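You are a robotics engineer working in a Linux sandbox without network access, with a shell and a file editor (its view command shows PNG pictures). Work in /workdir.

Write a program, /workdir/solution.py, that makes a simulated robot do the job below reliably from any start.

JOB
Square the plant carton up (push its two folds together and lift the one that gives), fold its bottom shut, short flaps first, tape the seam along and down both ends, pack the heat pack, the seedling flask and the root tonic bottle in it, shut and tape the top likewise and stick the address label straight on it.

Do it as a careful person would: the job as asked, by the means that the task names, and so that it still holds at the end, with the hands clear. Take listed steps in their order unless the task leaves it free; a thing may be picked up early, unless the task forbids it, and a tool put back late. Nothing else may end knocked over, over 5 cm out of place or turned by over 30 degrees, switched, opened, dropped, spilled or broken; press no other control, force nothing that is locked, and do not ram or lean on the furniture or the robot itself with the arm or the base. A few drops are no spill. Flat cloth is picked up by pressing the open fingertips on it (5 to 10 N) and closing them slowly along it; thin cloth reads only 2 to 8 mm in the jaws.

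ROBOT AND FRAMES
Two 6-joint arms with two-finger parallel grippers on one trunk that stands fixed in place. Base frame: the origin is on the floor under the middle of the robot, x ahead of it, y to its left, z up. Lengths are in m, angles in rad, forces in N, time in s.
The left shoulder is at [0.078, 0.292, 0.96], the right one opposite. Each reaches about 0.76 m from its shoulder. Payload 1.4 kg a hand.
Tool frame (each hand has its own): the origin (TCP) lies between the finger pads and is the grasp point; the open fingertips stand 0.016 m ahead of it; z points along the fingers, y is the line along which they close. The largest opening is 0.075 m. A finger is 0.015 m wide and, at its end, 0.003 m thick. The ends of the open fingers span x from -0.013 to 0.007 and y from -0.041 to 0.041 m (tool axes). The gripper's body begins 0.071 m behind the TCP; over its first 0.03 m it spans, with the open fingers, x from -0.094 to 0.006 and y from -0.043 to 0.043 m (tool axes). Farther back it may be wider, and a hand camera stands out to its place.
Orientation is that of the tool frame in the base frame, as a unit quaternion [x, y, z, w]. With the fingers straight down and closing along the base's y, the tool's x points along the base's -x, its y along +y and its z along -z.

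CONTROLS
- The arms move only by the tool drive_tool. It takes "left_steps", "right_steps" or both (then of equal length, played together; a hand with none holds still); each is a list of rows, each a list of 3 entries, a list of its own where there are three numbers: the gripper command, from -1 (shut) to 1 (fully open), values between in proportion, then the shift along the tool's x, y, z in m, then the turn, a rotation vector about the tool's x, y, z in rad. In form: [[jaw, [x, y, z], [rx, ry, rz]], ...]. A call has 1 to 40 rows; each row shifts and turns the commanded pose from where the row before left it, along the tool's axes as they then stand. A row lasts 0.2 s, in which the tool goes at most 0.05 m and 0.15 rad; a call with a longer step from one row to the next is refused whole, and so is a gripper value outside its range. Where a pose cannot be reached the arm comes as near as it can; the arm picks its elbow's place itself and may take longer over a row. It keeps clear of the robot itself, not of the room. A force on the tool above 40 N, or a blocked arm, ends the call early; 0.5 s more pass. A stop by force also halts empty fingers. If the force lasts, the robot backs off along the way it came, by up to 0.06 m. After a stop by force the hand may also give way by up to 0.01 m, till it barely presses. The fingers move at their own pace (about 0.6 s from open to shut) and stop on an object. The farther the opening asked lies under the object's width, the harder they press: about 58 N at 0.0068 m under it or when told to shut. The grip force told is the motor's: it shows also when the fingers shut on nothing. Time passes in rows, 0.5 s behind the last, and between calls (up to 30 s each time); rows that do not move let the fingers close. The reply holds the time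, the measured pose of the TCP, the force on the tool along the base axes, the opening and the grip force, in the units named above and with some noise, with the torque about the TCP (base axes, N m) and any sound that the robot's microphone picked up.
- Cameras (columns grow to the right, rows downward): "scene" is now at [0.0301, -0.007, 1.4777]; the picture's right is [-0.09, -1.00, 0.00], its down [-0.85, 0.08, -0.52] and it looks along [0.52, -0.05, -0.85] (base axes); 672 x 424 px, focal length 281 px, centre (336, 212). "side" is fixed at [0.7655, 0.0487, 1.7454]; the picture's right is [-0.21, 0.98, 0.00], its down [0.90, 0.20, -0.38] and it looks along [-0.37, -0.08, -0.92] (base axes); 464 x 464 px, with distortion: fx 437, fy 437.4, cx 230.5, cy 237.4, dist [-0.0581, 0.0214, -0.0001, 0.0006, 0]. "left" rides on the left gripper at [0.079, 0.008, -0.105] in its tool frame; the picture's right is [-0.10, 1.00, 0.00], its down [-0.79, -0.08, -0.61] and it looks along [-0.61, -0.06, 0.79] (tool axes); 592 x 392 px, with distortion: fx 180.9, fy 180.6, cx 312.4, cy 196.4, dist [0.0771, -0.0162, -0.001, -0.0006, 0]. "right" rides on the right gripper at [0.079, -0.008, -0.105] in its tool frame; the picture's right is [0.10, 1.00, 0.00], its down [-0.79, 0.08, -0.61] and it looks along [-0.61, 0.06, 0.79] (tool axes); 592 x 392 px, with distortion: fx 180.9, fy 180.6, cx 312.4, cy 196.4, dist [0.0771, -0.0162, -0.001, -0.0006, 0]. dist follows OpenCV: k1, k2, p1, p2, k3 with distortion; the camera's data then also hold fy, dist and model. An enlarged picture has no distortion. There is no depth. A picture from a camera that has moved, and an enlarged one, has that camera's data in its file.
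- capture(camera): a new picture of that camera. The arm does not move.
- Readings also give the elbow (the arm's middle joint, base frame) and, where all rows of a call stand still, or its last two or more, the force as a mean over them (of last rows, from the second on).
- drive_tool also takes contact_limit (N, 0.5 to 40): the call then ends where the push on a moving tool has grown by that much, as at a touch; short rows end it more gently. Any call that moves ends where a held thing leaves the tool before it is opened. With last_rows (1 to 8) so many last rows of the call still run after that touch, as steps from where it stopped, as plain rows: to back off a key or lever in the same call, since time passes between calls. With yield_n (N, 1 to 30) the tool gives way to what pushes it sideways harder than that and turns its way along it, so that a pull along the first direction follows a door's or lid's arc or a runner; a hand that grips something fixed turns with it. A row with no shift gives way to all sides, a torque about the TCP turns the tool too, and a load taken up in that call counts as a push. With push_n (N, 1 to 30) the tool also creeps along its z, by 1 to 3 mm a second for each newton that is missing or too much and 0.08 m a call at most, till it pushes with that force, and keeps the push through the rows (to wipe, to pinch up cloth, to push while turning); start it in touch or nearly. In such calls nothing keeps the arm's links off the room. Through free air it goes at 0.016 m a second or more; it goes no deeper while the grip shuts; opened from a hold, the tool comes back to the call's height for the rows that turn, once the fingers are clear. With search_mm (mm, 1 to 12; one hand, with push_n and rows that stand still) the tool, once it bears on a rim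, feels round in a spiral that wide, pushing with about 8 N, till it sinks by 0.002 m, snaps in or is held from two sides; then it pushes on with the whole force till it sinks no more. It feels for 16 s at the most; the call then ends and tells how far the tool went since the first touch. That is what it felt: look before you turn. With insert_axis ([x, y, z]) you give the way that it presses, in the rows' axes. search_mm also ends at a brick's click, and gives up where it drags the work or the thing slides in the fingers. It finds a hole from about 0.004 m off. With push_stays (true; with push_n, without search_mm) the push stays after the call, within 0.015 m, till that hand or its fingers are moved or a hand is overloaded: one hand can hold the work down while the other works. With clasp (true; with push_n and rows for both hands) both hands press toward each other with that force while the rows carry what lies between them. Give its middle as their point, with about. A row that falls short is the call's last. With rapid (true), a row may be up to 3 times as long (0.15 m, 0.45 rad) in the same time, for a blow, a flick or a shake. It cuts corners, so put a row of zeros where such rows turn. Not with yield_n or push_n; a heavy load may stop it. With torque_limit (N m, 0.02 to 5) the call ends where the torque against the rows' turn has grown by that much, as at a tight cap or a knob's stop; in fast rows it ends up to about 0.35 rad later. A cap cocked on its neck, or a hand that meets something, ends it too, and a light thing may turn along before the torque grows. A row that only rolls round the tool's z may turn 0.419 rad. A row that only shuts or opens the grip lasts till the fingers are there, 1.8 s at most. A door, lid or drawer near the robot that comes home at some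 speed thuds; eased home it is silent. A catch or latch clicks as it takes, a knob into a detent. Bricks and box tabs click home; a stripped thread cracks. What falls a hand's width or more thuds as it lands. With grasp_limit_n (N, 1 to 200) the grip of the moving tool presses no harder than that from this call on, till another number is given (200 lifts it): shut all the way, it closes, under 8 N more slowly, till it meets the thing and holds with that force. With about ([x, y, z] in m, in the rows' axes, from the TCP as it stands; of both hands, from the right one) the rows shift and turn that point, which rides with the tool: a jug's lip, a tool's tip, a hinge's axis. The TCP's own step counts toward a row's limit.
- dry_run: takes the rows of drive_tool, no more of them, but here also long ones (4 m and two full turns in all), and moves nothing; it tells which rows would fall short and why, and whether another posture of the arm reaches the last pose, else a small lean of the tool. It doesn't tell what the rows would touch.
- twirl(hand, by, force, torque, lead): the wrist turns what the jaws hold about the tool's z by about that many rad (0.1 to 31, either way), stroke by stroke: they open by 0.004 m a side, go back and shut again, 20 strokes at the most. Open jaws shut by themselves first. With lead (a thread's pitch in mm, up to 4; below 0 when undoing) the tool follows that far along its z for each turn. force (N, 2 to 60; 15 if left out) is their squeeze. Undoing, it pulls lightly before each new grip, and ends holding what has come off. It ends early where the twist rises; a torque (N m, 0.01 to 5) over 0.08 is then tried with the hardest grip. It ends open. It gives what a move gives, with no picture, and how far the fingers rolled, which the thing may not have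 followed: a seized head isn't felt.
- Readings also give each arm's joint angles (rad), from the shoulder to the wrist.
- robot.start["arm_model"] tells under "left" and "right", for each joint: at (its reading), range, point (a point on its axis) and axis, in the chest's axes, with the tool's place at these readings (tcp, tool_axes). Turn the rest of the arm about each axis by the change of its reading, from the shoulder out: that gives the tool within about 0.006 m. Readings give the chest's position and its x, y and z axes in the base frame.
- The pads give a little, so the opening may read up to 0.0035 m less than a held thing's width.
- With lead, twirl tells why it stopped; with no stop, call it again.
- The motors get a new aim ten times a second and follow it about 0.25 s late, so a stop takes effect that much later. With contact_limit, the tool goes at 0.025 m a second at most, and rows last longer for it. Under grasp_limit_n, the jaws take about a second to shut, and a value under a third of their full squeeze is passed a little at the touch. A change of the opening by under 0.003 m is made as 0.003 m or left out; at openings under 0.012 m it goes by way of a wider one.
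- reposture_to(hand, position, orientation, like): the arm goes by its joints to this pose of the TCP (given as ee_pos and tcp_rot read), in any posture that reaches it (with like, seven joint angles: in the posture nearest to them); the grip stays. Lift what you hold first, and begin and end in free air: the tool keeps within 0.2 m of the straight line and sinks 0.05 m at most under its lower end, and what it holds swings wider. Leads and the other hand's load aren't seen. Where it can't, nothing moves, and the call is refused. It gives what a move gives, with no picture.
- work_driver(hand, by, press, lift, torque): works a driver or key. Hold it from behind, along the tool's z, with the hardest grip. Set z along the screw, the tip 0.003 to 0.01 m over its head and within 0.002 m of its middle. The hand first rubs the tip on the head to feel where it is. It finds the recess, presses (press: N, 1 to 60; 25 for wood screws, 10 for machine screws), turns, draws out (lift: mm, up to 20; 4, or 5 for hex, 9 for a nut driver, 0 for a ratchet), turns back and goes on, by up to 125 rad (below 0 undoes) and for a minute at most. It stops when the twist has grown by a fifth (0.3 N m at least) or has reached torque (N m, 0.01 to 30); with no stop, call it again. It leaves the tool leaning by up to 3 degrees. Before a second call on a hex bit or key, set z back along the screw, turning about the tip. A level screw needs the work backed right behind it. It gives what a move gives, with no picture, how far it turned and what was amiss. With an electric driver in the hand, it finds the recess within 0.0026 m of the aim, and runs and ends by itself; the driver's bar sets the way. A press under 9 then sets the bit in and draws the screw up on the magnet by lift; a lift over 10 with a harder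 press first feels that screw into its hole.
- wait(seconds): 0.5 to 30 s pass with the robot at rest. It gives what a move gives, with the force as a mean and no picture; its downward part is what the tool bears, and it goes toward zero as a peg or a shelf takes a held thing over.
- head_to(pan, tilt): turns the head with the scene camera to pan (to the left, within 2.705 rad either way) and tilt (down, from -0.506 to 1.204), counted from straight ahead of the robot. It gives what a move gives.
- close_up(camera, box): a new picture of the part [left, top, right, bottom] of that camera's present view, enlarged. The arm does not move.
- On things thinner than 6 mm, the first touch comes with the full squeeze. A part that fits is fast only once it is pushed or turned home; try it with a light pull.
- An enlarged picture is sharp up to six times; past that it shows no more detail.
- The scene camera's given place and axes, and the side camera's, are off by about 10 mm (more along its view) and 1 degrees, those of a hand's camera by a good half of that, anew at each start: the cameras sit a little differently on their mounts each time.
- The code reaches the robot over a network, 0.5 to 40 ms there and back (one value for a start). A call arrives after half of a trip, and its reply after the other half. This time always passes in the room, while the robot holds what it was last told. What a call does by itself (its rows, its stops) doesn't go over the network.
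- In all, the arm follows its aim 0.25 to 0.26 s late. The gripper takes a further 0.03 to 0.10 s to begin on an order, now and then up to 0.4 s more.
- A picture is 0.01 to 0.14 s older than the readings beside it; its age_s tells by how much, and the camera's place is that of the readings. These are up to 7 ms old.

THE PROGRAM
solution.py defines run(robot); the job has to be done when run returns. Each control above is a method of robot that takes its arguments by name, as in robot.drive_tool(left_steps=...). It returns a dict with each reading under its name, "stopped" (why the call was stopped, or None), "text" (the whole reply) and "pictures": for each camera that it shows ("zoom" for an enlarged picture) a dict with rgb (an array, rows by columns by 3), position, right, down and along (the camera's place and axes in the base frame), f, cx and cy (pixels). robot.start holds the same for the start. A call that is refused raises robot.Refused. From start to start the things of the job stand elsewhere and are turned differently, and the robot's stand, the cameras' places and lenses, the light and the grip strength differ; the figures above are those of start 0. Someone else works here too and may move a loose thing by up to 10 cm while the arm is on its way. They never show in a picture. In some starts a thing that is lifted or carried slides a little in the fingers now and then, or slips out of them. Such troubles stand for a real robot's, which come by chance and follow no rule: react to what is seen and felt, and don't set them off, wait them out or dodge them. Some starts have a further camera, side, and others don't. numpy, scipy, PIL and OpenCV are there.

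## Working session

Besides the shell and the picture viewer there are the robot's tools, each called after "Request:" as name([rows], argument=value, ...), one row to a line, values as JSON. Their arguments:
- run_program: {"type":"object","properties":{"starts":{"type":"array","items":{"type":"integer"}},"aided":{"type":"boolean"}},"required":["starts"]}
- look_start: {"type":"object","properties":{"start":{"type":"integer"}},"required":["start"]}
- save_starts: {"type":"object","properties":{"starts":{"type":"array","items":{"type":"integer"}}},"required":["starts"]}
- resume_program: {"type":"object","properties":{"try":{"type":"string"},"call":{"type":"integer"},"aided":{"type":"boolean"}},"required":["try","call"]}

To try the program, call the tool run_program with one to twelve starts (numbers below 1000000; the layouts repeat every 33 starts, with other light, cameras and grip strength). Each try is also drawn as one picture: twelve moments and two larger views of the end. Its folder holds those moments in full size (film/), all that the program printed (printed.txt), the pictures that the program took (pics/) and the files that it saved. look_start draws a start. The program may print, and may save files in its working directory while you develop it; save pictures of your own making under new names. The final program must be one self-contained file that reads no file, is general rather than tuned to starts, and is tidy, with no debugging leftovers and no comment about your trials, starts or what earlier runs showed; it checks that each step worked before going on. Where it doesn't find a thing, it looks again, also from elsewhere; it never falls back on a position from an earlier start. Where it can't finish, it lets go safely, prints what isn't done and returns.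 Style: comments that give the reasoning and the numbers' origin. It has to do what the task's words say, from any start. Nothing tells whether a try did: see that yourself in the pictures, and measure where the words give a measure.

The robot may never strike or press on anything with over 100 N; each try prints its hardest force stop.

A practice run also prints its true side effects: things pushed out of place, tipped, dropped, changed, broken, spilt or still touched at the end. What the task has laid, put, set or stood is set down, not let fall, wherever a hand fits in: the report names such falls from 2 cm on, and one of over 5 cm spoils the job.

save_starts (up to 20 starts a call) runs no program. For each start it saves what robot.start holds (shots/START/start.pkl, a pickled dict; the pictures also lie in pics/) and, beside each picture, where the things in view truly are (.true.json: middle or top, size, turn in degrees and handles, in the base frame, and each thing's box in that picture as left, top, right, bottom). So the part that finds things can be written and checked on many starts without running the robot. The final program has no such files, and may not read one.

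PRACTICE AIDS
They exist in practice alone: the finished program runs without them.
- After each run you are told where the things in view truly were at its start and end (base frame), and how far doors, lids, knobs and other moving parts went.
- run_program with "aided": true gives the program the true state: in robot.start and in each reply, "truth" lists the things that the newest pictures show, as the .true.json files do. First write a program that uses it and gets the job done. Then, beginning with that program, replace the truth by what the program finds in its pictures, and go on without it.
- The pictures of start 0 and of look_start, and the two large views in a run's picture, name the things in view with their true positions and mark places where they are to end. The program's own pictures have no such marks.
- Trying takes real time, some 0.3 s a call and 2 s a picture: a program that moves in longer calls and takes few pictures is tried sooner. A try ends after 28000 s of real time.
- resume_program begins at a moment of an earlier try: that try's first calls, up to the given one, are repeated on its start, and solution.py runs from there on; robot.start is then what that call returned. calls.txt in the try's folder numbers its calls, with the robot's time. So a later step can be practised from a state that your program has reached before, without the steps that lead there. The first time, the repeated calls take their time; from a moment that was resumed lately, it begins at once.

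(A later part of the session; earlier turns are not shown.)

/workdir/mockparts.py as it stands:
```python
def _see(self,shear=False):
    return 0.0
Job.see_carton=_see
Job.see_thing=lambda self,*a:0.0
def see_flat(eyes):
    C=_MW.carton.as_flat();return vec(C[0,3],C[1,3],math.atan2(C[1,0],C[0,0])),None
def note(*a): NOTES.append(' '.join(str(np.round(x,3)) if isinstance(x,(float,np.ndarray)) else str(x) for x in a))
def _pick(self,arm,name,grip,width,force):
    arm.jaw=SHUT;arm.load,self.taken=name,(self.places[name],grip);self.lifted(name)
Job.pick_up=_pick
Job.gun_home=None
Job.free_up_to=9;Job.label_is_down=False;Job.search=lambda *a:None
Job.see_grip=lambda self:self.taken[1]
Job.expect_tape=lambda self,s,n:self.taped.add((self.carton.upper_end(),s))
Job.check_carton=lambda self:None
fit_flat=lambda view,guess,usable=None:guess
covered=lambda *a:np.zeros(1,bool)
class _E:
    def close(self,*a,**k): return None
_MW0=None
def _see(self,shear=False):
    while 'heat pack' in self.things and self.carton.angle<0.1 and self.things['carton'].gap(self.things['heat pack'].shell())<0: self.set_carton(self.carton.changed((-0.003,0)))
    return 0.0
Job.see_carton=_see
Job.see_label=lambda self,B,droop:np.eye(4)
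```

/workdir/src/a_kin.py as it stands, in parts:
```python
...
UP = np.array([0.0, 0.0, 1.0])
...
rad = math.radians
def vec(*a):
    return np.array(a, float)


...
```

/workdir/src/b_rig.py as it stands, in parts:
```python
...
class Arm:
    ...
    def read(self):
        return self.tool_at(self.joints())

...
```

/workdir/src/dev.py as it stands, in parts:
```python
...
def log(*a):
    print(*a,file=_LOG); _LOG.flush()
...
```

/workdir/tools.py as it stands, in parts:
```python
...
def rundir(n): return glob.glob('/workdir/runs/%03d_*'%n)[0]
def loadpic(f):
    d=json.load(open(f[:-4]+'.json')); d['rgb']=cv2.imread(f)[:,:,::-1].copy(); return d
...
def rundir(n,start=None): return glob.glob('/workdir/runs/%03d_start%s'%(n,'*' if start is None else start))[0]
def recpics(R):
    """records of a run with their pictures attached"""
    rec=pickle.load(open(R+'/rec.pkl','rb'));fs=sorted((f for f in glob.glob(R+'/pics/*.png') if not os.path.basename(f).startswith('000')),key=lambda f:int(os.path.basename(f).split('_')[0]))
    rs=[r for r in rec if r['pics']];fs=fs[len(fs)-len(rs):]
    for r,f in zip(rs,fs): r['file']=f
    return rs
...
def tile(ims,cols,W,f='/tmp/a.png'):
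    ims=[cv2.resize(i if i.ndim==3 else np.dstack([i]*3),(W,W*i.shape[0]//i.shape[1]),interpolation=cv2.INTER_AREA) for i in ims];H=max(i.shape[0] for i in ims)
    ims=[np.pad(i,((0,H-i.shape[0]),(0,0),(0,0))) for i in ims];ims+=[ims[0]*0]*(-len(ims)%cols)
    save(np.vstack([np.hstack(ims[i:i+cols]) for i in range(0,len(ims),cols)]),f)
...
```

```bash
cd /workdir; sed -n '/===== 16/,$p' runs/136_start232/log.txt | grep -v "\] see \|^   I\|CKPT\|pinch . \(left\|right\)\|\] carry" | cut -c1-190 | head -48; ./tl 136 232 652 680 Kt Ft | cut -c1-150
```

```text
===== 16 shut and tape the top cpu 98
[628] last look gun 0.7078651685393258 0.001975988798266628
[629] close in [ 0.0006 -0.0011  0.0006]
[633] pick gun 0.0218 0.022
[637] carton False [0.45   0.0425 0.7973] 90.0 [35954] fill 0.989 off 0.0019
[648] shut [ 0.0461  0.0045 -0.0028]
[650] held [ 0.0481  0.0008 -0.0036]
[653] grip [0.0028 0.     0.0072] roller [-0.0035 -0.     -0.0208] share 0.49
   G {'centre': [0.248, -0.018, 0.926], 'yaw': 5.0, 'tilt': 93, 'handles': [[0.248, -0.012, 1.021]]} tool [ 0.2485 -0.0151  0.9822]
[657] steer [-0.1255 -0.052   0.1396  0.      0.    ] [-0.1274 -0.0018 -0.0491] None
[658] steer [-0.1255 -0.052   0.1396  2.      0.    ] [-0.1185 -0.0004 -0.0474] None
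[659] steer [-0.1185 -0.052   0.1396  4.      0.    ] [-0.1169 -0.0005 -0.0477] None
[660] steer [-0.1185 -0.052   0.1396  5.7     0.55  ] [-0.1147 -0.0006 -0.0466] None
[661] steer [-0.1185 -0.036   0.1396  5.7     1.1   ] [-0.1148 -0.002  -0.0292] None
[662] steer [-0.1185 -0.0278  0.1396  5.7     1.1   ] [-0.1153 -0.0013 -0.0208] None
[663] steer [-0.1185 -0.015   0.1396  5.7     1.1   ] [-0.1142 -0.     -0.0088] None
[664] steer [-0.1185 -0.0071  0.1396  2.      1.1   ] [-0.1167  0.0001  0.0004] None
[665] steer [-0.1167 -0.0031  0.1396  2.      1.1   ] [-0.1162  0.0003  0.0027] None
[666] steer [-0.1167  0.0009  0.1396  2.      1.1   ] [-0.1161 -0.0006  0.0061] None
[667] steer [-0.1167  0.0049  0.1396  2.      1.1   ] [-0.1039 -0.0035  0.0191] None
[668] steer [-0.0947  0.0049  0.1396  0.55    1.1   ] [-0.0849 -0.0028  0.0211] None
[669] steer [-0.0947  0.012   0.1396  0.55   -1.5   ] [-0.0875  0.0048  0.0203] None
[670] steer [-0.0947  0.012   0.1396  0.55   -4.    ] [-0.0877  0.0028  0.0189] None
[671] steer [-0.0947  0.012   0.1396  0.55   -8.    ] [-0.0887  0.0033  0.0172] None
[672] steer [-0.0637  0.012   0.1396  0.55   -8.    ] [-0.0623 -0.0028  0.0166] rip
[672] rips near end 1
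[675] MISHAP the tape did not take on the near end
   T  [0.503, -0.019, 0.797] -147.0 90 {'Kt': 78.8, 'bw': 87.6, 'Fb': 90.0, 'Ft': 78.8, 'Lb': 89.7, 'Lt': 90.8, 'lw': 92.4, 'Rt': 93.2, 'rw': 92.4}
[682] low way False
[692] carton False [0.4556 0.0431 0.7973] 90.0 [36860] fill 0.935 off 0.0167
[693] slide [0.45  0.045] 0.47123889803846897 0.013856599929604878
[695] carton False [0.4562 0.0406 0.7973] 90.0 [36378] fill 0.942 off 0.0039
[696] at flap [ 0.0032 -0.0001  0.0031]
[701] pinch 0.04 0.002 0.1
[701] MISHAP the jaws missed the flap
   T  None None None {'Kb': 90.0, 'Kt': 78.8, 'bw': 87.6, 'Fb': 90.0, 'Ft': 78.8, 'Lb': 89.7, 'Lt': 90.8, 'lw': 92.4, 'Rt': 93.2, 'rw': 92.4}
[709] carton False [0.4575 0.0431 0.7973] 90.0 [36586] fill 0.935 off 0.0019
[710] slide [0.45  0.045] 0.47123889803846897 0.013856599929607343
[712] carton False [0.4575 0.0431 0.7973] 90.0 [36453] fill 0.939 off 0.0000
[714] at flap [ 0.0019 -0.0003  0.004 ]
[719] pinch 0.04 0.002 0.1
[719] MISHAP the jaws missed the flap
   T  None None None {'Kb': 90.0, 'Kt': 78.8, 'bw': 87.6, 'Fb': 90.0, 'Ft': 78.7, 'Lb': 89.7, 'Lt': 90.8, 'lw': 92.4, 'Rt': 93.1, 'rw': 92.4}
[727] carton False [0.4675 0.0519 0.7973] 90.0 [35927] fill 0.935 off 0.0149
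[728] slide [0.45  0.045] 0.47123889803846897 0.01678658308471681
[730] carton False [0.4669 0.0494 0.7973] 90.0 [34654] fill 0.938 off 0.0073
[731] at flap [0.0016 0.0015 0.0029]
[733] pinch 0.04 0.002 0.0
652  l7 0.258 -0.014 0.986 F[-1,0,2] o22 C 0.503 -0.019 0.797 y-147 t90 Ft90 Kt90
653 capture C 0.503 -0.019 0.797 y-147 t90 Ft90 Kt90
654  l2 0.275 -0.043 0.986 F[-5,8,-3] o22 C 0.503 -0.019 0.797 y-147 t90 Ft90 Kt90
655  l1 0.275 -0.045 0.991 F[1,1,-11] o22 C 0.503 -0.019 0.797 y-147 t90 Ft90 Kt90
656  l1 0.273 -0.045 0.992 F[1,-4,-7] o22 C 0.503 -0.019 0.797 y-147 t90 Ft90 Kt90
657  l4 0.290 -0.037 0.996 F[-3,1,-5] o22 C 0.503 -0.019 0.797 y-147 t90 Ft90 Kt90
658  l1 0.294 -0.035 0.996 F[0,0,-5] o22 C 0.503 -0.019 0.797 y-147 t90 Ft90 Kt90
659  l2 0.296 -0.033 0.996 F[-7,0,-3] o22 C 0.503 -0.019 0.797 y-147 t90 Ft90 Kt90
660  l1 0.297 -0.032 0.997 F[-5,-4,-6] o22 C 0.503 -0.019 0.797 y-147 t90 Ft90 Kt90
661  l4 0.298 -0.032 1.014 F[-6,-4,-13] o22 C 0.503 -0.019 0.797 y-147 t90 Ft90 Kt90
662  l2 0.297 -0.031 1.023 F[-4,-2,-11] o22 C 0.503 -0.019 0.797 y-147 t90 Ft90 Kt90
663  l3 0.297 -0.029 1.035 F[-6,-3,-9] o22 C 0.503 -0.019 0.797 y-147 t90 Ft90 Kt90
664  l2 0.295 -0.029 1.044 F[-1,-1,-8] o22 C 0.503 -0.019 0.797 y-147 t90 Ft90 Kt90
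665  l1 0.296 -0.030 1.047 F[-2,-2,-9] o22 C 0.503 -0.019 0.797 y-147 t90 Ft90 Kt90
666  l1 0.297 -0.030 1.050 F[-2,-2,-9] o22 C 0.503 -0.019 0.797 y-147 t90 Ft90 Kt90
667  l1 0.303 -0.027 1.061 F[-1,-1,-9] o22 C 0.503 -0.019 0.797 y-147 t90 Ft90 Kt90
668  l5 0.319 -0.017 1.063 F[-4,2,-5] o22 C 0.503 -0.019 0.797 y-147 t90 Ft90 Kt90
669  l2 0.317 -0.015 1.063 F[0,0,-7] o22 C 0.503 -0.019 0.797 y-147 t90 Ft90 Kt90
670  l1 0.318 -0.017 1.062 F[-3,5,-4] o22 C 0.503 -0.019 0.797 y-147 t90 Ft90 Kt90
671  l1 0.318 -0.017 1.060 F[-4,4,5] o22 C 0.503 -0.019 0.797 y-147 t90 Ft90 Kt90
672  l7 0.345 -0.009 1.060 F[-3,0,6] o22 C 0.503 -0.019 0.797 y-147 t90 Ft90 Kt90 rip
673  l14 0.305 0.037 1.176 F[1,-1,-8] o22 C 0.503 -0.019 0.797 y-147 t90 Ft90 Kt90 snap
674  r2 0.491 0.060 0.871 F[-10,-4,5] o75 C 0.503 -0.019 0.797 y-147 t90 Ft90 Kt90
675  r10 0.496 0.058 0.969 F[-4,0,-3] o75 C 0.503 -0.019 0.797 y-147 t90 Ft79 Kt79
677 wait C 0.503 -0.019 0.797 y-147 t90 Ft79 Kt79
678  l1 0.304 0.038 1.175 F[0,-1,-6] o22 C 0.503 -0.019 0.797 y-147 t90 Ft79 Kt79
679  r1 0.496 0.058 0.969 F[-3,-1,-1] o75 C 0.503 -0.019 0.797 y-147 t90 Ft79 Kt79
680  r1 0.496 0.058 0.969 F[-5,-1,0] o75 C 0.503 -0.019 0.797 y-147 t90 Ft79 Kt79
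```

```bash
cd /workdir; cat > /tmp/tp.py <<'E'
import re,glob,sys
import numpy as np
def nums(s): return [float(x) for x in re.findall(r'-?\d+\.?\d*(?:e-?\d+)?',s)]
for f in sorted(sum((glob.glob('runs/%s_*/log.txt'%r) for r in sys.argv[1:]),[])):
    L=open(f).read().split('\n');step='?';i=0
    for i,l in enumerate(L):
        if l.startswith('====='): step=l.split()[1]
        m=re.match(r'\[(\d+)\] steer \[(.*?)\] \[(.*?)\] (.*)',l)
        if m:
            a=nums(m[2])
            if abs(a[1]+0.052)<1e-4 and a[3]==0 and a[2]>0.1:
                S=[]
                for k in L[i:i+40]:
                    mm=re.match(r'\[(\d+)\] steer \[(.*?)\] \[(.*?)\] (.*)',k)
                    if mm: S.append((nums(mm[2]),nums(mm[3]),mm[4].count('rip')))
                    if 'rips' in k or 'MISHAP' in k: break
                g=[k for k in L[max(0,i-3):i] if '] grip' in k];g=nums(g[0].split('roller')[1])[:3] if g else [0,0,0]
                print(f.split('/')[1][:3],f.split('start')[1][:3],step.rjust(2),m[1],'g %3.0f %3.0f'%(g[0]*1000,g[2]*1000),'x',' '.join('%4.0f'%(s[1][0]*1000) for s in S[:8]),'z',' '.join('%3.0f'%(s[1][2]*1000) for s in S[3:8]),''.join(str(s[2]) for s in S[3:7])+'|'+''.join(str(s[2]) for s in S[7:]))
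E
python3 /tmp/tp.py 128 136
```

```text
128 200  7 397 g   0   2 x -128 -124 -123 -121 -120 -120 -120 -123 z -52 -32 -21  -8  -1 0101|000000101
128 202  7 384 g  -2  -9 x -122 -121 -118 -117 -112 -112 -112 -114 z -51 -32 -22  -8  -2 0101|00000101
128 212  7 383 g  -4  -1 x -126 -121 -120 -112 -112 -112 -111 -114 z -50 -32 -21  -8  -1 0101|00000101
128 218  7 386 g   2   1 x -126 -118 -116 -115 -114 -114 -114 -115 z -51 -31 -23  -9   0 0101|0000102
128 220  7 414 g  -1  -5 x -124 -119 -118 -116 -116 -116 -115 -113 z -53 -32 -21  -9   4 0101|0000101
128 226  7 440 g  -2 -11 x -126 -119 -118 -116 -116 -115 -114 -116 z -54 -32 -20  -9  -0 0101|00000101
128 227  7 508 g  -3  -4 x -125 -119 -117 -116 -115 -115 -115 -117 z -50 -32 -21  -8  -0 0101|000000102
128 230  7 496 g   1  -6 x -125 -124 -122 -121 -119 -119 -119 -119 z -48 -32 -20  -8   1 0101|0000011
136 231  7 364 g  -4  -6 x -141 -140 -141 -140 -138 -137 -137 -141 z -46 -37 -26 -14   0 0000|000000
136 231  7 450 g  -4  -9 x -125 -122 -120 -118 -117 -117 -117 -118 z -50 -27 -21 -10   2 0100|00000001
136 231  7 524 g  -4 -12 x -126 -112 -109 -105 -104 -104 -105 -107 z -46 -25 -20  -8   0 0000|0000000
136 231  7 599 g   0   0 x -125 -112 -109 -107 -106 -106 -106 -108 z -50 -26 -22  -8  -1 0000|00000000
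136 232  7 375 g  -4  -7 x -124 -122 -121 -119 -118 -118 -118 -120 z -49 -26 -21  -9  -2 1101|00000101
136 232 16 657 g  -4 -21 x -127 -118 -117 -115 -115 -115 -114 -117 z -47 -29 -21  -9   0 0000|000000001
136 233  7 374 g   0  -2 x -125 -116 -114 -113 -112 -112 -112 -113 z -50 -33 -20  -7   1 0101|01000101
136 234  7 458 g  -2  -6 x -125 -124 -122 -120 -119 -119 -118 -120 z -52 -27 -21  -9   0 1101|00000102
136 235  7 384 g  -2 -11 x -123 -112 -110 -109 -108 -108 -108 -109 z -54 -33 -20  -8  -1 0101|00000101
136 236  7 371 g   4   7 x -125 -114 -111 -110 -109 -109 -109 -107 z -44 -27 -22  -6   5 0101|0000101
136 236 16 649 g   4   5 x -126 -115 -112 -111 -111 -111 -111 -110 z -51 -32 -25  -7   2 0101|0000011
136 237  7 428 g   3  -1 x -125 -116 -115 -107 -107 -107 -106 -108 z -49 -29 -20  -7   0 0101|0000102
136 238  7 386 g   7   0 x -125 -116 -114 -112 -108 -108 -108 -109 z -51 -34 -19  -7  -0 0101|0000101
136 239  7 414 g  -1  -1 x -126 -116 -114 -112 -111 -112 -111 -110 z -50 -31 -20  -9   3 0101|1000101
136 239 16 681 g  -2  -4 x -125 -117 -115 -114 -114 -113 -113 -107 z -49 -33 -20  -9   6 0101|0000101
136 240  7 439 g  -2  -3 x -124 -118 -115 -114 -113 -112 -113 -112 z -48 -32 -21  -8   4 0101|0100011
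136 240 16 742 g  -2 -16 x -125 -121 -119 -117 -117 -117 -117 -118 z -53 -34 -21  -7  -0 0101|0000102
136 241  7 372 g  -2  -2 x -125 -119 -117 -115 -114 -114 -113 -114 z -51 -33 -20  -7   1 0101|0000111
136 241 16 647 g  -1  -2 x -129 -120 -117 -116 -116 -115 -115 -117 z -51 -33 -21  -9  -1 1101|0000101
```

```bash
cd /workdir; cat > /tmp/tq.py <<'E'
exec(open('tools.py').read())
def T(rec,n):
    for r in rec:
        if r['n']==n: return {t['name']:t for t in r['r'].get('truth',[])},r
for s,n in ((232,661),(232,379),(240,746),(236,653),(239,685),(241,651),(235,388),(231,367),(231,454),(231,528)):
    rec=pickle.load(open(rundir(136,s)+'/rec.pkl','rb'));t,r=T(rec,n)
    g=t.get('green tape gun');c=t.get('plant carton');i=t.get('plant carton inside')
    if not g or not c: print(s,n,list(t));continue
    yaw=rad(c['yaw']);a=vec(math.cos(yaw),math.sin(yaw),0);a*=np.sign(a[0]);l=np.cross(UP,a);w=vec(*c['centre'])
    mid=w+l*0.07675*np.sign((vec(0.44,0.045,0)-w)@l)
    H,C=vec(*g['handles'][0])-mid,vec(*g['centre'])-mid
    print(s,n,'seam %.0f'%math.degrees(math.atan2(a[1],a[0])),'mid',mid.round(3),'H',np.round([H@a,H@l,H[2]],3),'C',np.round([C@a,C@l,C[2]],3),g['yaw'],g['tilt'],'roller lat %.3f'%(H@l+(C-H)@l*0.236/0.095),g['size'])
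E
python3 /tmp/tq.py
```

```text
232 661 seam 33 mid [0.461 0.045 0.797] H [-0.189  0.031  0.246] C [-0.192  0.028  0.151] 14.0 92 roller lat 0.022 [0.307, 0.125, 0.058]
232 379 seam 30 mid [0.436 0.049 0.871] H [-0.192  0.016  0.254] C [-0.196  0.012  0.159] 14.0 92 roller lat 0.006 [0.307, 0.125, 0.058]
240 746 seam 29 mid [0.454 0.039 0.797] H [-0.195  0.004  0.249] C [-0.197  0.006  0.154] 36.0 89 roller lat 0.010 [0.307, 0.125, 0.058]
236 653 seam 29 mid [0.448 0.052 0.797] H [-0.183  0.003  0.255] C [-0.189  0.003  0.16 ] 27.0 90 roller lat 0.003 [0.307, 0.125, 0.058]
239 685 seam 28 mid [0.454 0.046 0.797] H [-0.189  0.004  0.253] C [-0.194  0.005  0.158] 30.0 89 roller lat 0.007 [0.307, 0.125, 0.058]
241 651 seam 29 mid [0.46  0.047 0.797] H [-0.188  0.006  0.252] C [-0.193  0.005  0.158] 25.0 90 roller lat 0.004 [0.307, 0.125, 0.058]
235 388 seam 27 mid [0.439 0.048 0.871] H [-0.19  -0.001  0.251] C [-0.194 -0.     0.156] 28.0 90 roller lat 0.001 [0.307, 0.125, 0.058]
231 367 seam 41 mid [0.443 0.024 0.871] H [-0.194  0.081  0.235] C [-0.197  0.08   0.14 ] 22.0 91 roller lat 0.079 [0.307, 0.125, 0.058]
231 454 seam 28 mid [0.447 0.04  0.871] H [-0.198  0.015  0.251] C [-0.199  0.015  0.156] 26.0 90 roller lat 0.014 [0.307, 0.125, 0.058]
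231 528 seam 33 mid [0.476 0.04  0.871] H [-0.2    0.041  0.253] C [-0.2    0.041  0.158] 26.0 90 roller lat 0.041 [0.307, 0.125, 0.058]
```

```bash
cd /workdir; cat > /tmp/tq.py <<'E'
exec(open('tools.py').read())
def mid(r):
    t={t['name']:t for t in r['r'].get('truth',[])};c=t.get('plant carton')
    if not c: return None
    yaw=rad(c['yaw']);a=vec(math.cos(yaw),math.sin(yaw),0);a*=np.sign(a[0]);l=np.cross(UP,a);w=vec(*c['centre'])
    m=w+l*0.07675*np.sign((vec(0.44,0.045,0)-w)@l);return vec(m[0]*1000,m[1]*1000,math.degrees(math.atan2(a[1],a[0])))
for R in sorted(sum((glob.glob('runs/%s_*'%r) for r in sys.argv[1:]),[])):
    rec={r['n']:r for r in pickle.load(open(R+'/rec.pkl','rb'))};L=open(R+'/log.txt').read().split('\n');step='?'
    for i,l in enumerate(L):
        if l.startswith('====='): step=l.split()[1]
        m=re.match(r'\[(\d+)\] shut ',l)
        if m:
            n=int(m[1]);k=[x for x in L[:i] if '] carton ' in x][-1];n0=int(re.match(r'\[(\d+)',k)[1])
            st=[x for x in L[i:i+30] if '] steer' in x];n1=int(re.match(r'\[(\d+)',st[0])[1]) if st else n+2
            P=[mid(rec[j]) if j in rec else None for j in (n0,n-5,n,n+2,n1,n1+4)]
            if P[0] is None: continue
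            print(R[5:8],R.split('start')[1],step.rjust(2),n,P[0].round(),' '.join('-' if p is None else '[%3.0f %3.0f %2.0f]'%tuple(p-P[0]) for p in P[1:]))
E
python3 /tmp/tq.py 128 133 136
```

```text
128 200  7 388 [429.  30.  32.] [  1   1  0] [  2  -1  0] [ -2  -3 -1] [ -2  -3 -1] [ -2  -2 -1]
128 202  7 374 [438.  31.  32.] [  0   0  0] [  3  -3  0] [  2  -5 -1] [  2  -5 -1] [  4   1 -3]
128 212  7 375 [438.  30.  33.] [  0   0  0] [  1  -2  0] [ -3  -1  0] [ -3  -1  0] [  1   6 -2]
128 216  7 795 [440.  44.  35.] [  0   0  0] [  2  -2  0] [ -3   0  0] [ -3   0  0] [ -3   0  0]
128 218  7 377 [438.  27.  32.] [  0   0  0] [  1  -1  0] [  1  -3  0] [  1  -3  0] [  1  -3  0]
128 220  7 406 [429.  35.  34.] [  0   0  0] [  2  -2  0] [ -2  -3 -1] [ -2  -3 -1] [ -2  -3 -1]
128 226  7 430 [439.  30.  32.] [  0   0  0] [  1  -1  0] [  3  -2  1] [  3  -2  1] [  3  -1  1]
128 227  7 499 [423.  24.  31.] [  0   0  0] [  0  -1  0] [  1  -3  1] [  1  -3  1] [  1  -3  1]
128 230  7 487 [445.  30.  31.] [  0   0  0] [  1  -2  0] [  1  -3  0] [  1  -3  0] [  2   0 -1]
136 231  7 355 [439.  46.  27.] [  0   0  0] [  2  -4  0] [  5 -22 14] [  5 -22 14] [  5 -22 14]
136 231  7 441 [439.  44.  27.] [  0   0  0] [  2  -1  0] [  7  -4  1] [  7  -3  1] [  8  -3  1]
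136 231  7 516 [447.  40.  28.] [  0   0  0] [  0   1  0] [ 29  -2  6] [ 29  -2  6] [ 29  -1  5]
136 231  7 588 [477.  41.  33.] [  0   0  0] [  0  -1  0] [ 26  -1  5] [ 26  -1  5] [ 27  -0  5]
136 231  7 666 [504.  42.  38.] [  0   0  0] [  5  -1 -1] [ -1  23  6] [ -1  23  6] [ -1  22  6]
136 232  7 366 [433.  53.  30.] [  0   0  0] [  3  -4  0] [  2  -4  0] [  2  -4  0] [  3  -4  0]
136 232 16 648 [453.  46.  29.] [  0   0  0] [  0  -1  0] [  8  -1  4] [  8  -1  4] [  8  -1  4]
136 233  7 365 [429.  42.  27.] [  0   0  0] [  1  -3  0] [  2  -3  0] [  2  -3  0] [  3  -2  0]
136 234  7 449 [425.  51.  27.] [  0   0  0] [  1  -1  0] [  1  -3  0] [  1  -3  0] [  2  -3  0]
136 235  7 376 [438.  47.  27.] [  0   0  0] [  1   0  0] [  1   0  0] [  1   0  0] [  1   1  0]
136 236  7 362 [434.  47.  28.] [  0   1  0] [  2  -2  0] [  1  -3  0] [  1  -3  0] [  1  -3  0]
136 236 16 639 [446.  52.  29.] [  0   0  0] [  0   0  0] [  2   0  0] [  2   0  0] [  2   0  0]
136 237  7 419 [433.  55.  29.] [  0   1  0] [  1   0  0] [  3  -2  0] [  3  -2  0] [  8   2 -1]
136 238  7 378 [430.  46.  28.] [  0   0  0] [  0   0  0] [  1  -2  0] [  1  -2  0] [  4   1 -1]
136 239  7 405 [434.  47.  27.] [  1   1  1] [  1  -0  1] [  3  -2  1] [  3  -2  1] [  3  -1  0]
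136 239 16 671 [452.  46.  28.] [  0   0  0] [  0   0  0] [  1   0  0] [  1   0  0] [  2   0  0]
136 240  7 429 [431.  47.  29.] [  0   0  0] [  2  -3  0] [  3  -4  0] [  3  -4  0] [  4  -3  0]
136 240 16 732 [453.  38.  29.] [  0   0  0] [  0   0  0] [  1   1  0] [  1   1  0] [  1   1  0]
136 241  7 364 [443.  42.  27.] [  1   0  0] [  2  -2  0] [  1  -1  0] [  1  -1  0] [  2   0  0]
136 241 16 639 [458.  47.  30.] [  0   0  0] [  0   0  0] [  2  -0 -1] [  2  -0 -1] [  2  -0 -1]
```

```bash
cd /workdir; ./tl 136 231 348 358 Kb Fb | cut -c1-150;  ./tl 136 231 376 382 Kb Fb | cut -c1-150; ./tl 136 231 514 519 Kb Fb | cut -c1-150; grep -n "rips\|MISHAP\|held\|shut \[" runs/136_start231/log.txt | cut -c1-120; grep -n "SET_TIME =" src/*
```

```text
348  r1 0.463 0.078 1.024 F[1,2,-2] o74 C 0.404 0.114 0.871 y-153 t90 Fb40 Kb39
349  r1 0.462 0.078 1.029 F[7,7,3] o74 C 0.404 0.114 0.871 y-153 t90 Fb40 Kb39
350  r4 0.463 0.082 1.007 F[4,4,4] o75 C 0.404 0.114 0.871 y-153 t90 Fb40 Kb46
351  r3 0.461 0.082 0.990 F[6,5,8] o75 C 0.404 0.114 0.871 y-153 t90 Fb50 Kb57
352  r3 0.459 0.085 0.974 F[-4,-4,5] o75 C 0.404 0.113 0.871 y-153 t90 Fb62 Kb75
353  r2 0.458 0.085 0.969 F[-7,-4,7] o66 C 0.405 0.112 0.871 y-152 t90 Fb69 Kb80
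354  r1 0.455 0.087 0.963 F[-8,-6,7] o47 C 0.406 0.110 0.871 y-152 t90 Fb79 Kb86
355 wait C 0.406 0.110 0.871 y-153 t90 Fb80 Kb87
356  r21 0.462 0.064 0.955 F[-2,3,11] o75 C 0.393 0.082 0.871 y-139 t90 Fb78 Kb90
357  r1 0.461 0.064 0.953 F[-1,2,16] o75 C 0.393 0.082 0.871 y-139 t90 Fb78 Kb90
358  l40 0.205 0.039 1.114 F[-2,0,-3] o22 C 0.393 0.082 0.871 y-139 t90 Fb78 Kb90
376  l1 0.263 -0.034 1.075 F[-1,0,-1] o22 C 0.394 0.081 0.871 y-139 t90 Fb78 Kb90
377  l13 0.220 0.013 1.190 F[2,0,-10] o22 C 0.394 0.081 0.871 y-139 t90 Fb78 Kb90
378  r2 0.460 0.066 0.960 F[-7,-2,5] o75 C 0.392 0.081 0.871 y-139 t90 Fb73 Kb86
379  r10 0.467 0.062 1.059 F[-14,-3,-6] o75 C 0.397 0.070 0.871 y-134 t90 Fb46 Kb53
381 wait Fb46 Kb53
382  l1 0.220 0.013 1.190 F[4,-1,0] o22 Fb46 Kb53
514  r2 0.468 0.070 0.957 F[4,4,13] o50 C 0.411 0.109 0.871 y-152 t90 Fb90 Kb90
515  r1 0.468 0.071 0.957 F[3,3,16] o45 C 0.411 0.109 0.871 y-152 t90 Fb90 Kb90
516 wait C 0.411 0.109 0.871 y-152 t90 Fb90 Kb90
517  r21 0.485 0.063 0.951 F[-7,-2,9] o75 C 0.433 0.102 0.871 y-146 t90 Fb90 Kb90
518  r1 0.483 0.064 0.949 F[-9,-2,12] o75 C 0.433 0.102 0.871 y-146 t90 Fb90 Kb90
519  l40 0.221 0.039 1.111 F[1,2,-1] o22 C 0.433 0.102 0.871 y-146 t90 Fb90 Kb90
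127:  !! call 274 drive_tool stopped in row 3 (right hand): the held thing left the tool; the commanded pose is now the 
128:  !! call 275 drive_tool stopped in row 1 (left hand): the held thing left the tool; the commanded pose is now the m
179:[355] shut [0.0453 0.0111 0.001 ]
180:[357] held [ 0.0416  0.004  -0.0021]
196:[379] MISHAP the roller has left the seam
222:[441] shut [ 0.0419  0.0057 -0.003 ]
223:[443] held [ 0.0483  0.001  -0.0065]
241:[464] rips near end 2
249:[473] rips top 3
250:[474] MISHAP the tape did not take on the top
264:[516] shut [ 0.0347 -0.0015 -0.0041]
265:[518] held [ 0.0486  0.0022 -0.0068]
282:[537] rips near end 0
290:[546] rips top 0
291:[547] MISHAP the tape did not take on the top
305:[588] shut [ 0.0363 -0.0024 -0.0041]
306:[590] held [ 0.0497 -0.002  -0.0059]
328:[613] rips near end 0
336:[622] rips top 1
337:[623] MISHAP the tape did not take on the top
351:[666] shut [ 0.0369  0.0028 -0.0046]
353:[669] MISHAP stopped in row 21 (right hand): the force on the tool passed its limit at 40 N (the readings are from a
357:[676] MISHAP stopped in row 3 (right hand): the force on the tool passed its limit at 40 N (the readings are from af
361:[682] MISHAP stopped in row 3 (right hand): the force on the tool passed its limit at 40 N (the readings are from af
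src/h_square.py:13:SET_TIME = 6            # s that a crease is held bent, for it takes its set slowly
```

```bash
cd /workdir; cat > /tmp/tv.py <<'E'
exec(open('tools.py').read())
ims=[]
for s,a,b in ((232,650,657),(231,357,364),(240,432,439),(235,378,384)):
    R=rundir(136,s)
    for r in recpics(R):
        if a<=r['n']<=b and r['args']['camera']=='left': ims.append(loadpic(r['file'])['rgb'])
tile(ims,2,592)
E
python3 /tmp/tv.py; cat src/f_carton.py
```

```text
# ---------------------------------------------------------------- the carton

END, SIDE_WALL, RIM = LENGTH / 2 + BOARD, WIDTH / 2 + BOARD, HEIGHT / 2 + BOARD / 2     # outer half sizes when shut
TOP, BOTTOM = 1, -1
FRONT, RIGHT, BACK, LEFT = range(4)
LYING = np.column_stack([EY, UP, EX])       # the carton's axes as it lies at first, its bottom toward the robot


class Carton:
    """Four walls hinged into a loop, with a flap at each end of each.

    T is its middle: x along the long walls, y from the front wall to the back wall, z toward the top flaps.
    angle is 0 when flat and a right angle when square; flaps[end] holds how far each flap is folded in.
    """

    def __init__(self, R, xy, angle=math.pi / 2, flaps=None):
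        self.angle = angle
        self.flaps = {TOP: np.zeros(4), BOTTOM: np.zeros(4)} if flaps is None else {e: f.copy() for e, f in flaps.items()}
        self.T = pose((*xy[:2], 0.0), R)
        self.T[2, 3] = TABLE - self.plates()[..., 2].min()

    def hinges(self):
        """The four creases between the walls, from the left fold round by the front wall."""
        rise = WIDTH / 2 * vec(-math.cos(self.angle), math.sin(self.angle), 0)
        return np.array([s * LENGTH / 2 * EX + r * rise for s, r in ((1, -1), (-1, -1), (-1, 1), (1, 1))])

    def plates(self):
        """The eight corners of each wall and flap."""
        hinges, out = self.hinges(), []
        for i in range(4):
            a, b = hinges[i], hinges[(i + 1) % 4]
            along = unit(b - a)
            normal = vec(-along[1], along[0], 0)
            short = BOARD * (i % 2)                     # the short flaps hinge one board lower, and are longer
            ends = np.array([a, b]) + BOARD / 2 * normal
            out.append((ends, -(HEIGHT / 2 - short) * UP, (HEIGHT - 2 * short) * UP, normal))
            for end in (TOP, BOTTOM):
                c, s = math.cos(self.flaps[end][i]), math.sin(self.flaps[end][i])
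                out.append((ends + 0.003 * np.array([along, -along]), end * (HEIGHT / 2 - short) * UP,
                            (FLAP + short) * (end * c * UP - s * normal), c * normal + end * s * UP))
        ends, start, reach, normal = (np.array(a) for a in zip(*out))
        corner = (ends[:, :, None, None] + start[:, None, None, None] + vec(0, 1)[:, None, None] * reach[:, None, None, None]
                  + vec(-1, 1)[:, None] * BOARD / 2 * normal[:, None, None, None])
        return apply(self.T, corner.reshape(12, 8, 3))

    def gaps(self, balls, but=None):
        """Each ball's distance from the nearest wall or flap, leaving out the flap but (its wall and end)."""
        plates = self.plates()
        if but is not None:
            plates = np.delete(plates, 3 * but[0] + (1 if but[1] == TOP else 2), 0)
        axes = np.stack([plates[:, i] - plates[:, 0] for i in (4, 2, 1)], 1)
        size = np.linalg.norm(axes, axis=2)
        p = np.einsum("pij,pbj->pbi", axes / size[..., None], balls[:, :3] - plates.mean(1)[:, None])
        return np.linalg.norm(np.maximum(np.abs(p) - size[:, None] / 2, 0), axis=2).min(0) - balls[:, 3]

    def upper_end(self):
        """The end whose flaps are free to be worked: the top, unless it stands bottom up."""
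        return TOP if self.T[2, 2] > -0.5 else BOTTOM

    def moved(self, T):
        """The same carton with its middle at T, on the table or not."""
        other = copy.copy(self)
        other.T = T
        return other

    def changed(self, shift=(0, 0), turn=0.0, angle=0.0):
        return Carton(rot(UP, turn) @ self.T[:3, :3], self.T[:2, 3] + shift, self.angle + angle, self.flaps)

    def hull(self):
        p = apply(inv(self.T), self.plates().reshape(-1, 3))
        return Thing(self.T @ pose((p.max(0) + p.min(0)) / 2), (p.max(0) - p.min(0)) / 2)

    def as_flat(self):
        """While it lies on its front wall: the frame that it would have if it fell flat."""
        R = self.T[:3, :3] @ LYING.T
        p = apply(self.T, self.hinges()[0]) - FLAT_HALF[1] * R[:, 1]
        return pose((*p[:2], TABLE), R)


def lying(C, angle):
    """The carton opened by angle from its flat place C."""
    return Carton(C[:3, :3] @ LYING, apply(C, (0, WIDTH / 2 * (1 - math.cos(angle)), 0)), angle)


def covered(view, balls, margin):
    """The pixels that these balls may hide."""
    mask = np.zeros(view.rgb.shape[:2], np.uint8)
    depth = apply(inv(view.T), balls[:, :3])[:, 2]
    for uv, d, r in zip(view.project(balls[:, :3]), depth, balls[:, 3]):
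        if d > 0.02 and np.abs(uv).max() < 5000:
            cv2.circle(mask, (int(uv[0]), int(uv[1])), int(view.f[0] * (r + margin) / d), 1, -1)
    return mask > 0


def card_evidence(view, arms):
    """1 where the picture shows card, lit or shaded, -1 where not, and 0 where an arm may hide it or it is too dark to tell."""
    h, s, v = hsv_of(view.rgb)
    card = np.clip((s - 0.33) / 0.1, -1, 1)
    card = np.minimum(card, np.clip((16 - np.abs(h - 31)) / 4, -1, 1))
    card[v < 0.07] = 0
    card[(s > 0.76) & (v > 0.4)] = -1       # the heat pack's orange
    card[covered(view, arms, 0.03) & (card < 0)] = 0
    return card


def outline(view, plates, shrink=1):
    mask = np.zeros((int(view.size[1]) // shrink, int(view.size[0]) // shrink), np.uint8)
    for uv in view.project(plates):
        points = np.round(((uv + 0.5) / shrink - 0.5) * 16).astype(np.int32)
        cv2.fillConvexPoly(mask, cv2.convexHull(points), 1, cv2.LINE_8, 4)
    return mask


def tape_share(view, carton):
    """How much of the bottom's seam shows tape, which is of a deeper colour than the card on both sides of it."""
    points = np.array([[(x, y, -RIM) for x in np.linspace(-0.08, 0.08, 17)] for y in (0, -0.045, 0.045)])
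    seam, *sides = view.sample(hsv_of(view.rgb)[1], apply(carton.T, points))
    return np.mean(seam > np.max(sides, 0) + 0.04)


def climb(score, x, steps, rounds):
    """Pattern search: try each step both ways, then halve the steps."""
    x, steps = np.array(x, float), np.array(steps, float)
    best = score(x)
    for _ in range(rounds):
        for _ in range(12):
            before = best
            for step in steps:
                for sign in (1, -1):
                    value = score(x + sign * step)
                    if value > best:
                        x, best = x + sign * step, value
                        break
            if best == before:
                break
        steps = steps / 2
    return x, best


def fit_carton(view, hidden, guess, shear=False, far=False):
    """The carton whose outline covers most card, the share of that outline that shows card, and its score."""
    evidence = card_evidence(view, hidden)

    def made(x):
        return guess.changed(x[:2], x[2], np.clip(x[3], -guess.angle, rad(100) - guess.angle))       # the walls spring back from more

    def scorer(shrink):
        small = cv2.resize(evidence, None, fx=1 / shrink, fy=1 / shrink, interpolation=cv2.INTER_AREA)
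        return lambda x: float(small[:int(view.size[1]) // shrink, :int(view.size[0]) // shrink]
                               [outline(view, made(x).plates(), shrink) > 0].sum())

    along = guess.T[:2, 0]
    steps = [(0.01, 0, 0, 0), (0, 0.01, 0, 0), (0, 0, 0.08, 0)]
    if shear:       # either long wall may be the one that is best seen
        steps += [(0, 0, 0, 0.1), (*(0.0075 * along), 0, 0.1), (*(-0.0075 * along), 0, 0.1)]
    starts = [np.zeros(4)]
    if far:
        starts = [vec(a, b, rad(turn), 0) for a in (0, -0.08, 0.08) for b in (0, -0.08, 0.08) for turn in (0, -55, 55)]
    coarse = scorer(1 if far else 2)
    x = max((climb(coarse, x, steps, 2) for x in starts), key=lambda r: r[1])[0]
    x, score = climb(scorer(1), x, np.array(steps) / 4, 3)
    seen = evidence[(outline(view, made(x).plates()) > 0) & (evidence != 0)]
    return made(x), (np.mean(seen > 0) if len(seen) > 300 else 0.0), score
```

View /tmp/a.png

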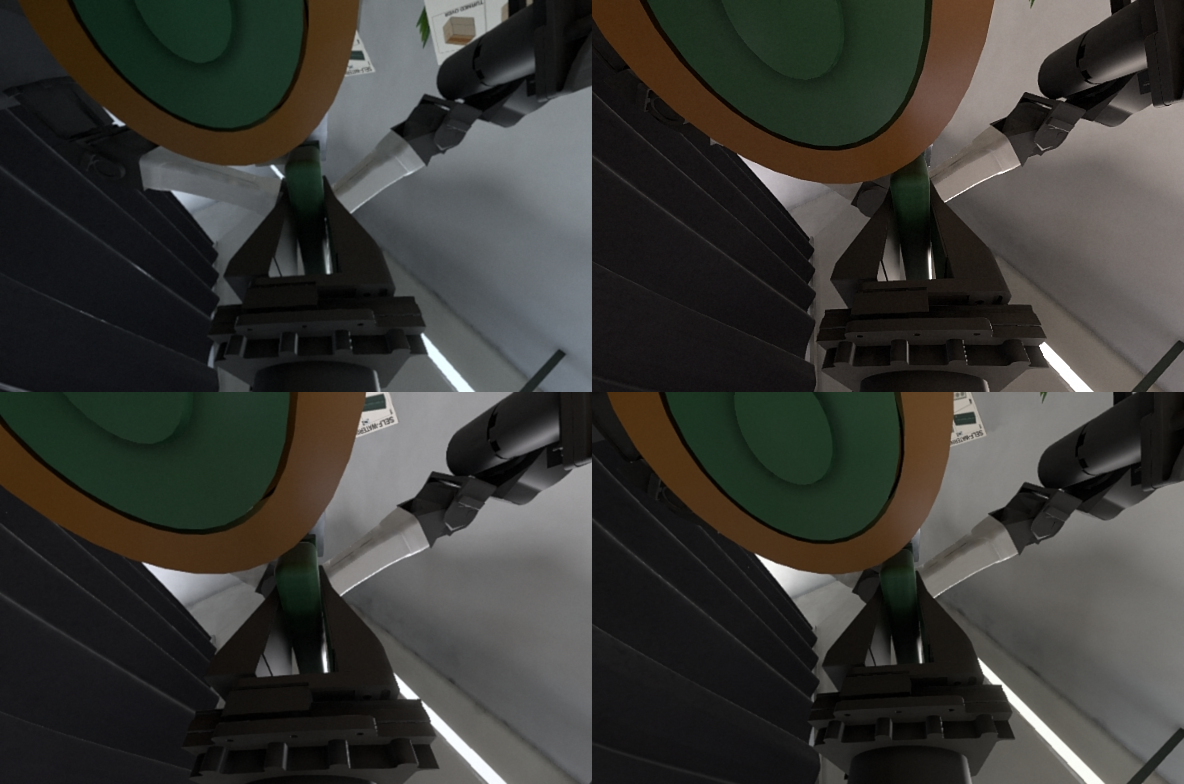

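```bash
cd /workdir; grep -h "\] shut \[\|\] held \[" runs/128_*/log.txt runs/136_*/log.txt | awk '{printf "%s ", $0; if (NR%2==0) print ""}' | sed 's/\[[0-9]*\]//g; s/0\.0/./g' | cut -c1-90 | head -32; cat md; sed -n '/^def snap/,/^def /p;/^def debug/,/^def /p' src/dev.py; cat exp/all.py
```

```text
 shut [ .495  .006 -.016]  held [ .518 -.008 -.028] 
 shut [ .485  .072 -.002]  held [ .491  .014 -.018] 
 shut [ .491 -.022 -.027]  held [ .512 -.007 -.059] 
 shut [ .499  .038 -.03 ]  held [ .45   .019 -.042] 
 shut [ .513  .027 -.015]  held [ .488  .005 -.038] 
 shut [ .524  .061 -.001]  held [ .493  .021 -.019] 
 shut [.496 .032 .014]  held [ .514  .018 -.007] 
 shut [ .498  .018 -.001]  held [ .495  .014 -.015] 
 shut [.506 .033 .008]  held [ .49   .013 -.016] 
 shut [.453 .111 .01 ]  held [ .416  .04  -.021] 
 shut [ .419  .057 -.03 ]  held [ .483  .01  -.065] 
 shut [ .347 -.015 -.041]  held [ .486  .022 -.068] 
 shut [ .363 -.024 -.041]  held [ .497 -.02  -.059] 
 shut [ .369  .028 -.046]  shut [ .475  .06  -.007] 
 held [ .49   .01  -.033]  shut [ .461  .045 -.028] 
 held [ .481  .008 -.036]  shut [.498 .048 .011] 
 held [ .492  .021 -.014]  shut [ .474  .024 -.008] 
 held [ .493  .002 -.035]  shut [.508 .031 .003] 
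 held [ .477  .042 -.015]  shut [.49  .039 .009] 
 held [ .477  .039 -.029]  shut [ .49   .057 -.015] 
 held [ .488  .019 -.029]  shut [.482 .034 .008] 
 held [ .484  .022 -.018]  shut [ .481  .013 -0.    ] 
 held [ .5    .006 -.018]  shut [ .476  .085 -.016] 
 held [ .509  .007 -.049]  shut [ .493  .034 -.036] 
 held [ .5   -.005 -.049]  shut [ .49   .061 -.001] 
 held [ .474  .016 -.026]  shut [ .488  .057 -.021] 
 held [ .466  .01  -.03 ]  shut [ .486  .046 -.003] 
 held [ .504  .017 -.026]  shut [ .482  .038 -.013] 
 held [ .464  .03  -.027] 
#!/bin/bash
# ./md RUN START CKPT COUNT "tag tag" ["FOCUS,SPAN,CAMS"] : dev build that runs COUNT steps from a checkpoint with snapshots
cp exp/deb.py /tmp/deb.py
echo "COUNT=$4;TAGS='$5 mishap'.split()" >> /tmp/deb.py
[ -n "$6" ] && echo "FOCUS,SPAN,CAMS=$6" >> /tmp/deb.py
./mk /tmp/deb.py $1 $3 $2
def snap(rig,name,p=(0.42,0.03,0.82),half=0.22,cams=('scene','side')):
    ims=[]
    for cam in cams:
        try:
            if cam in HANDS: im=rig.picture(cam)['rgb']
            else: im=zoom_at(rig,cam,p,half)['rgb']
        except Exception as e:
            log('snap',cam,e); continue
        ims.append(cv2.resize(im,(im.shape[1]*424//im.shape[0],424),interpolation=cv2.INTER_AREA))
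    im=np.hstack(ims)[:,:,::-1].copy()
    cv2.putText(im,name+' [%d]'%ncall(),(5,18),0,0.6,(0,255,255),2)
    cv2.imwrite('s_%03d_%s.png'%(ncall(),name),im)
def note(*a): log('[%d]'%ncall(),*a)
def main(w):
    global DEBUG
    DEBUG=lambda tag: (snap(w.rig,tag,(0.46,0.15,0.8),0.3,('scene',)),tt(w)) if tag=='mishap' else tgun(w) if tag=='grip' else tt(w) if tag in('hooked','pinned','bent') else (snap(w.rig,tag,w.rig.left.aim[:3,3],0.1,('scene',)),tt(w)) if tag in('nudge','nudged') else (snap(w.rig,tag,w.rig.right.aim[:3,3],0.1,('scene','right')),tt(w)) if tag=='hover' else None
    if not hasattr(w,'next'):
        w.prepare();w.next=0;tt(w);ckpt(w,'0')
    steps=w.steps()
    while w.next<min(len(steps),LAST):
        log('=====',w.next,steps[w.next][0],'cpu %.0f'%_time.process_time())
        try: w.do(*steps[w.next][1:]);w.next+=1
        finally: snap(w.rig,'step%d'%w.next,(0.46,0.12,0.8),0.27,('scene',));tt(w)
        ckpt(w,str(w.next))
def tgun(w):
    if not aided(w): return
    t=truth(w.rig).get('green tape gun')
    log('   G',t and {k:t[k] for k in t if k in('centre','handles','yaw','tilt')},'tool',w.rig.left.read()[:3,3])
LAST=99
```

```bash
cd /workdir; grep -h "rips top" runs/128_*/log.txt runs/136_*/log.txt | awk '{printf "%s ", $4}'; echo; grep -h "rips far" runs/128_*/log.txt runs/136_*/log.txt | awk '{printf "%s ", $5}'; echo; sed -n '224,250p' runs/136_start231/log.txt | cut -c1-130; grep -n "heard" src/b_rig.py; ls runs/136_start231/s_*mishap*
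```

```text
7 8 8 8 8 7 8 7 3 0 1 7 7 7 7 8 7 7 7 7 7 8 7 7 7 
3 3 3 4 4 2 3 3 2 3 4 3 3 3 3 3 4 3 4 3 3 3 
[446] grip [0.004  0.     0.0034] roller [-0.0041  0.     -0.0093] share 0.33
   G {'centre': [0.229, -0.015, 1.003], 'yaw': 30.0, 'tilt': 90, 'handles': [[0.229, -0.016, 1.098]]} tool [ 0.2296 -0.0173  1.060
[450] steer [-0.1255 -0.052   0.1396  0.      0.    ] [-0.1247 -0.0018 -0.0516] None
[451] steer [-0.1255 -0.052   0.1396  2.      0.    ] [-0.1216  0.0004 -0.0499] None
[452] steer [-0.1216 -0.052   0.1396  4.      0.    ] [-0.1197 -0.0007 -0.0504] None
[453] steer [-0.1216 -0.052   0.1396  5.7     0.55  ] [-0.1175 -0.0003 -0.0496] None
[454] steer [-0.1216 -0.036   0.1396  5.7     1.1   ] [-0.1169 -0.0027 -0.0273] rip
[455] steer [-0.1216 -0.0297  0.1396  5.7     1.1   ] [-0.117  -0.0014 -0.0212] None
[456] steer [-0.1216 -0.0165  0.1396  5.7     1.1   ] [-0.1167 -0.0004 -0.0099] None
[457] steer [-0.1216 -0.0073  0.1396  2.      1.1   ] [-0.1181 -0.0004  0.0022] None
[458] steer [-0.1181 -0.0033  0.1396  2.      1.1   ] [-0.1118 -0.002   0.0101] None
[459] steer [-0.1181  0.0007  0.1396  2.      1.1   ] [-0.1085 -0.0004  0.014 ] None
[460] steer [-0.0961  0.0007  0.1396  0.55    1.1   ] [-0.0881 -0.0014  0.0162] None
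[461] steer [-0.0961  0.012   0.1396  0.55   -1.5   ] [-0.0899  0.0072  0.015 ] None
[462] steer [-0.0961  0.012   0.1396  0.55   -4.    ] [-0.0872  0.0032  0.014 ] None
[463] steer [-0.0961  0.012   0.1396  0.55   -8.    ] [-0.0872  0.0023  0.0123] None
[464] steer [-0.0651  0.012   0.1396  0.55   -8.    ] [-0.0639 -0.0026  0.0119] snap, rip
[464] rips near end 2
[465] grip [0.0038 0.     0.0026] roller [-0.0039 -0.     -0.009 ] share 0.36
   G {'centre': [0.315, -0.017, 1.07], 'yaw': 29.0, 'tilt': 90, 'handles': [[0.315, -0.017, 1.165]]} tool [ 0.3174 -0.0173  1.1244
[469] steer [-0.0387  0.012  -0.0698  0.55   -8.    ] [-0.0376 -0.0009  0.0122] rip
[470] steer [-0.0073  0.012  -0.2793  0.55   -8.    ] [-0.008  -0.0009  0.0128] rip, rip
[471] steer [ 0.0241  0.012  -0.4887  0.55   -8.    ] [0.0223 0.0028 0.0123] None
[472] steer [ 0.0555  0.012  -0.6981  0.55   -8.    ] [0.0472 0.0019 0.0126] None
[473] steer [ 0.0869  0.012  -0.9076  0.55   -8.    ] [0.0801 0.0017 0.0127] None
[473] rips top 3
[474] MISHAP the tape did not take on the top
runs/136_start231/s_380_mishap.png
runs/136_start231/s_475_mishap.png
runs/136_start231/s_548_mishap.png
runs/136_start231/s_624_mishap.png
runs/136_start231/s_670_mishap.png
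runs/136_start231/s_677_mishap.png
runs/136_start231/s_683_mishap.png
```

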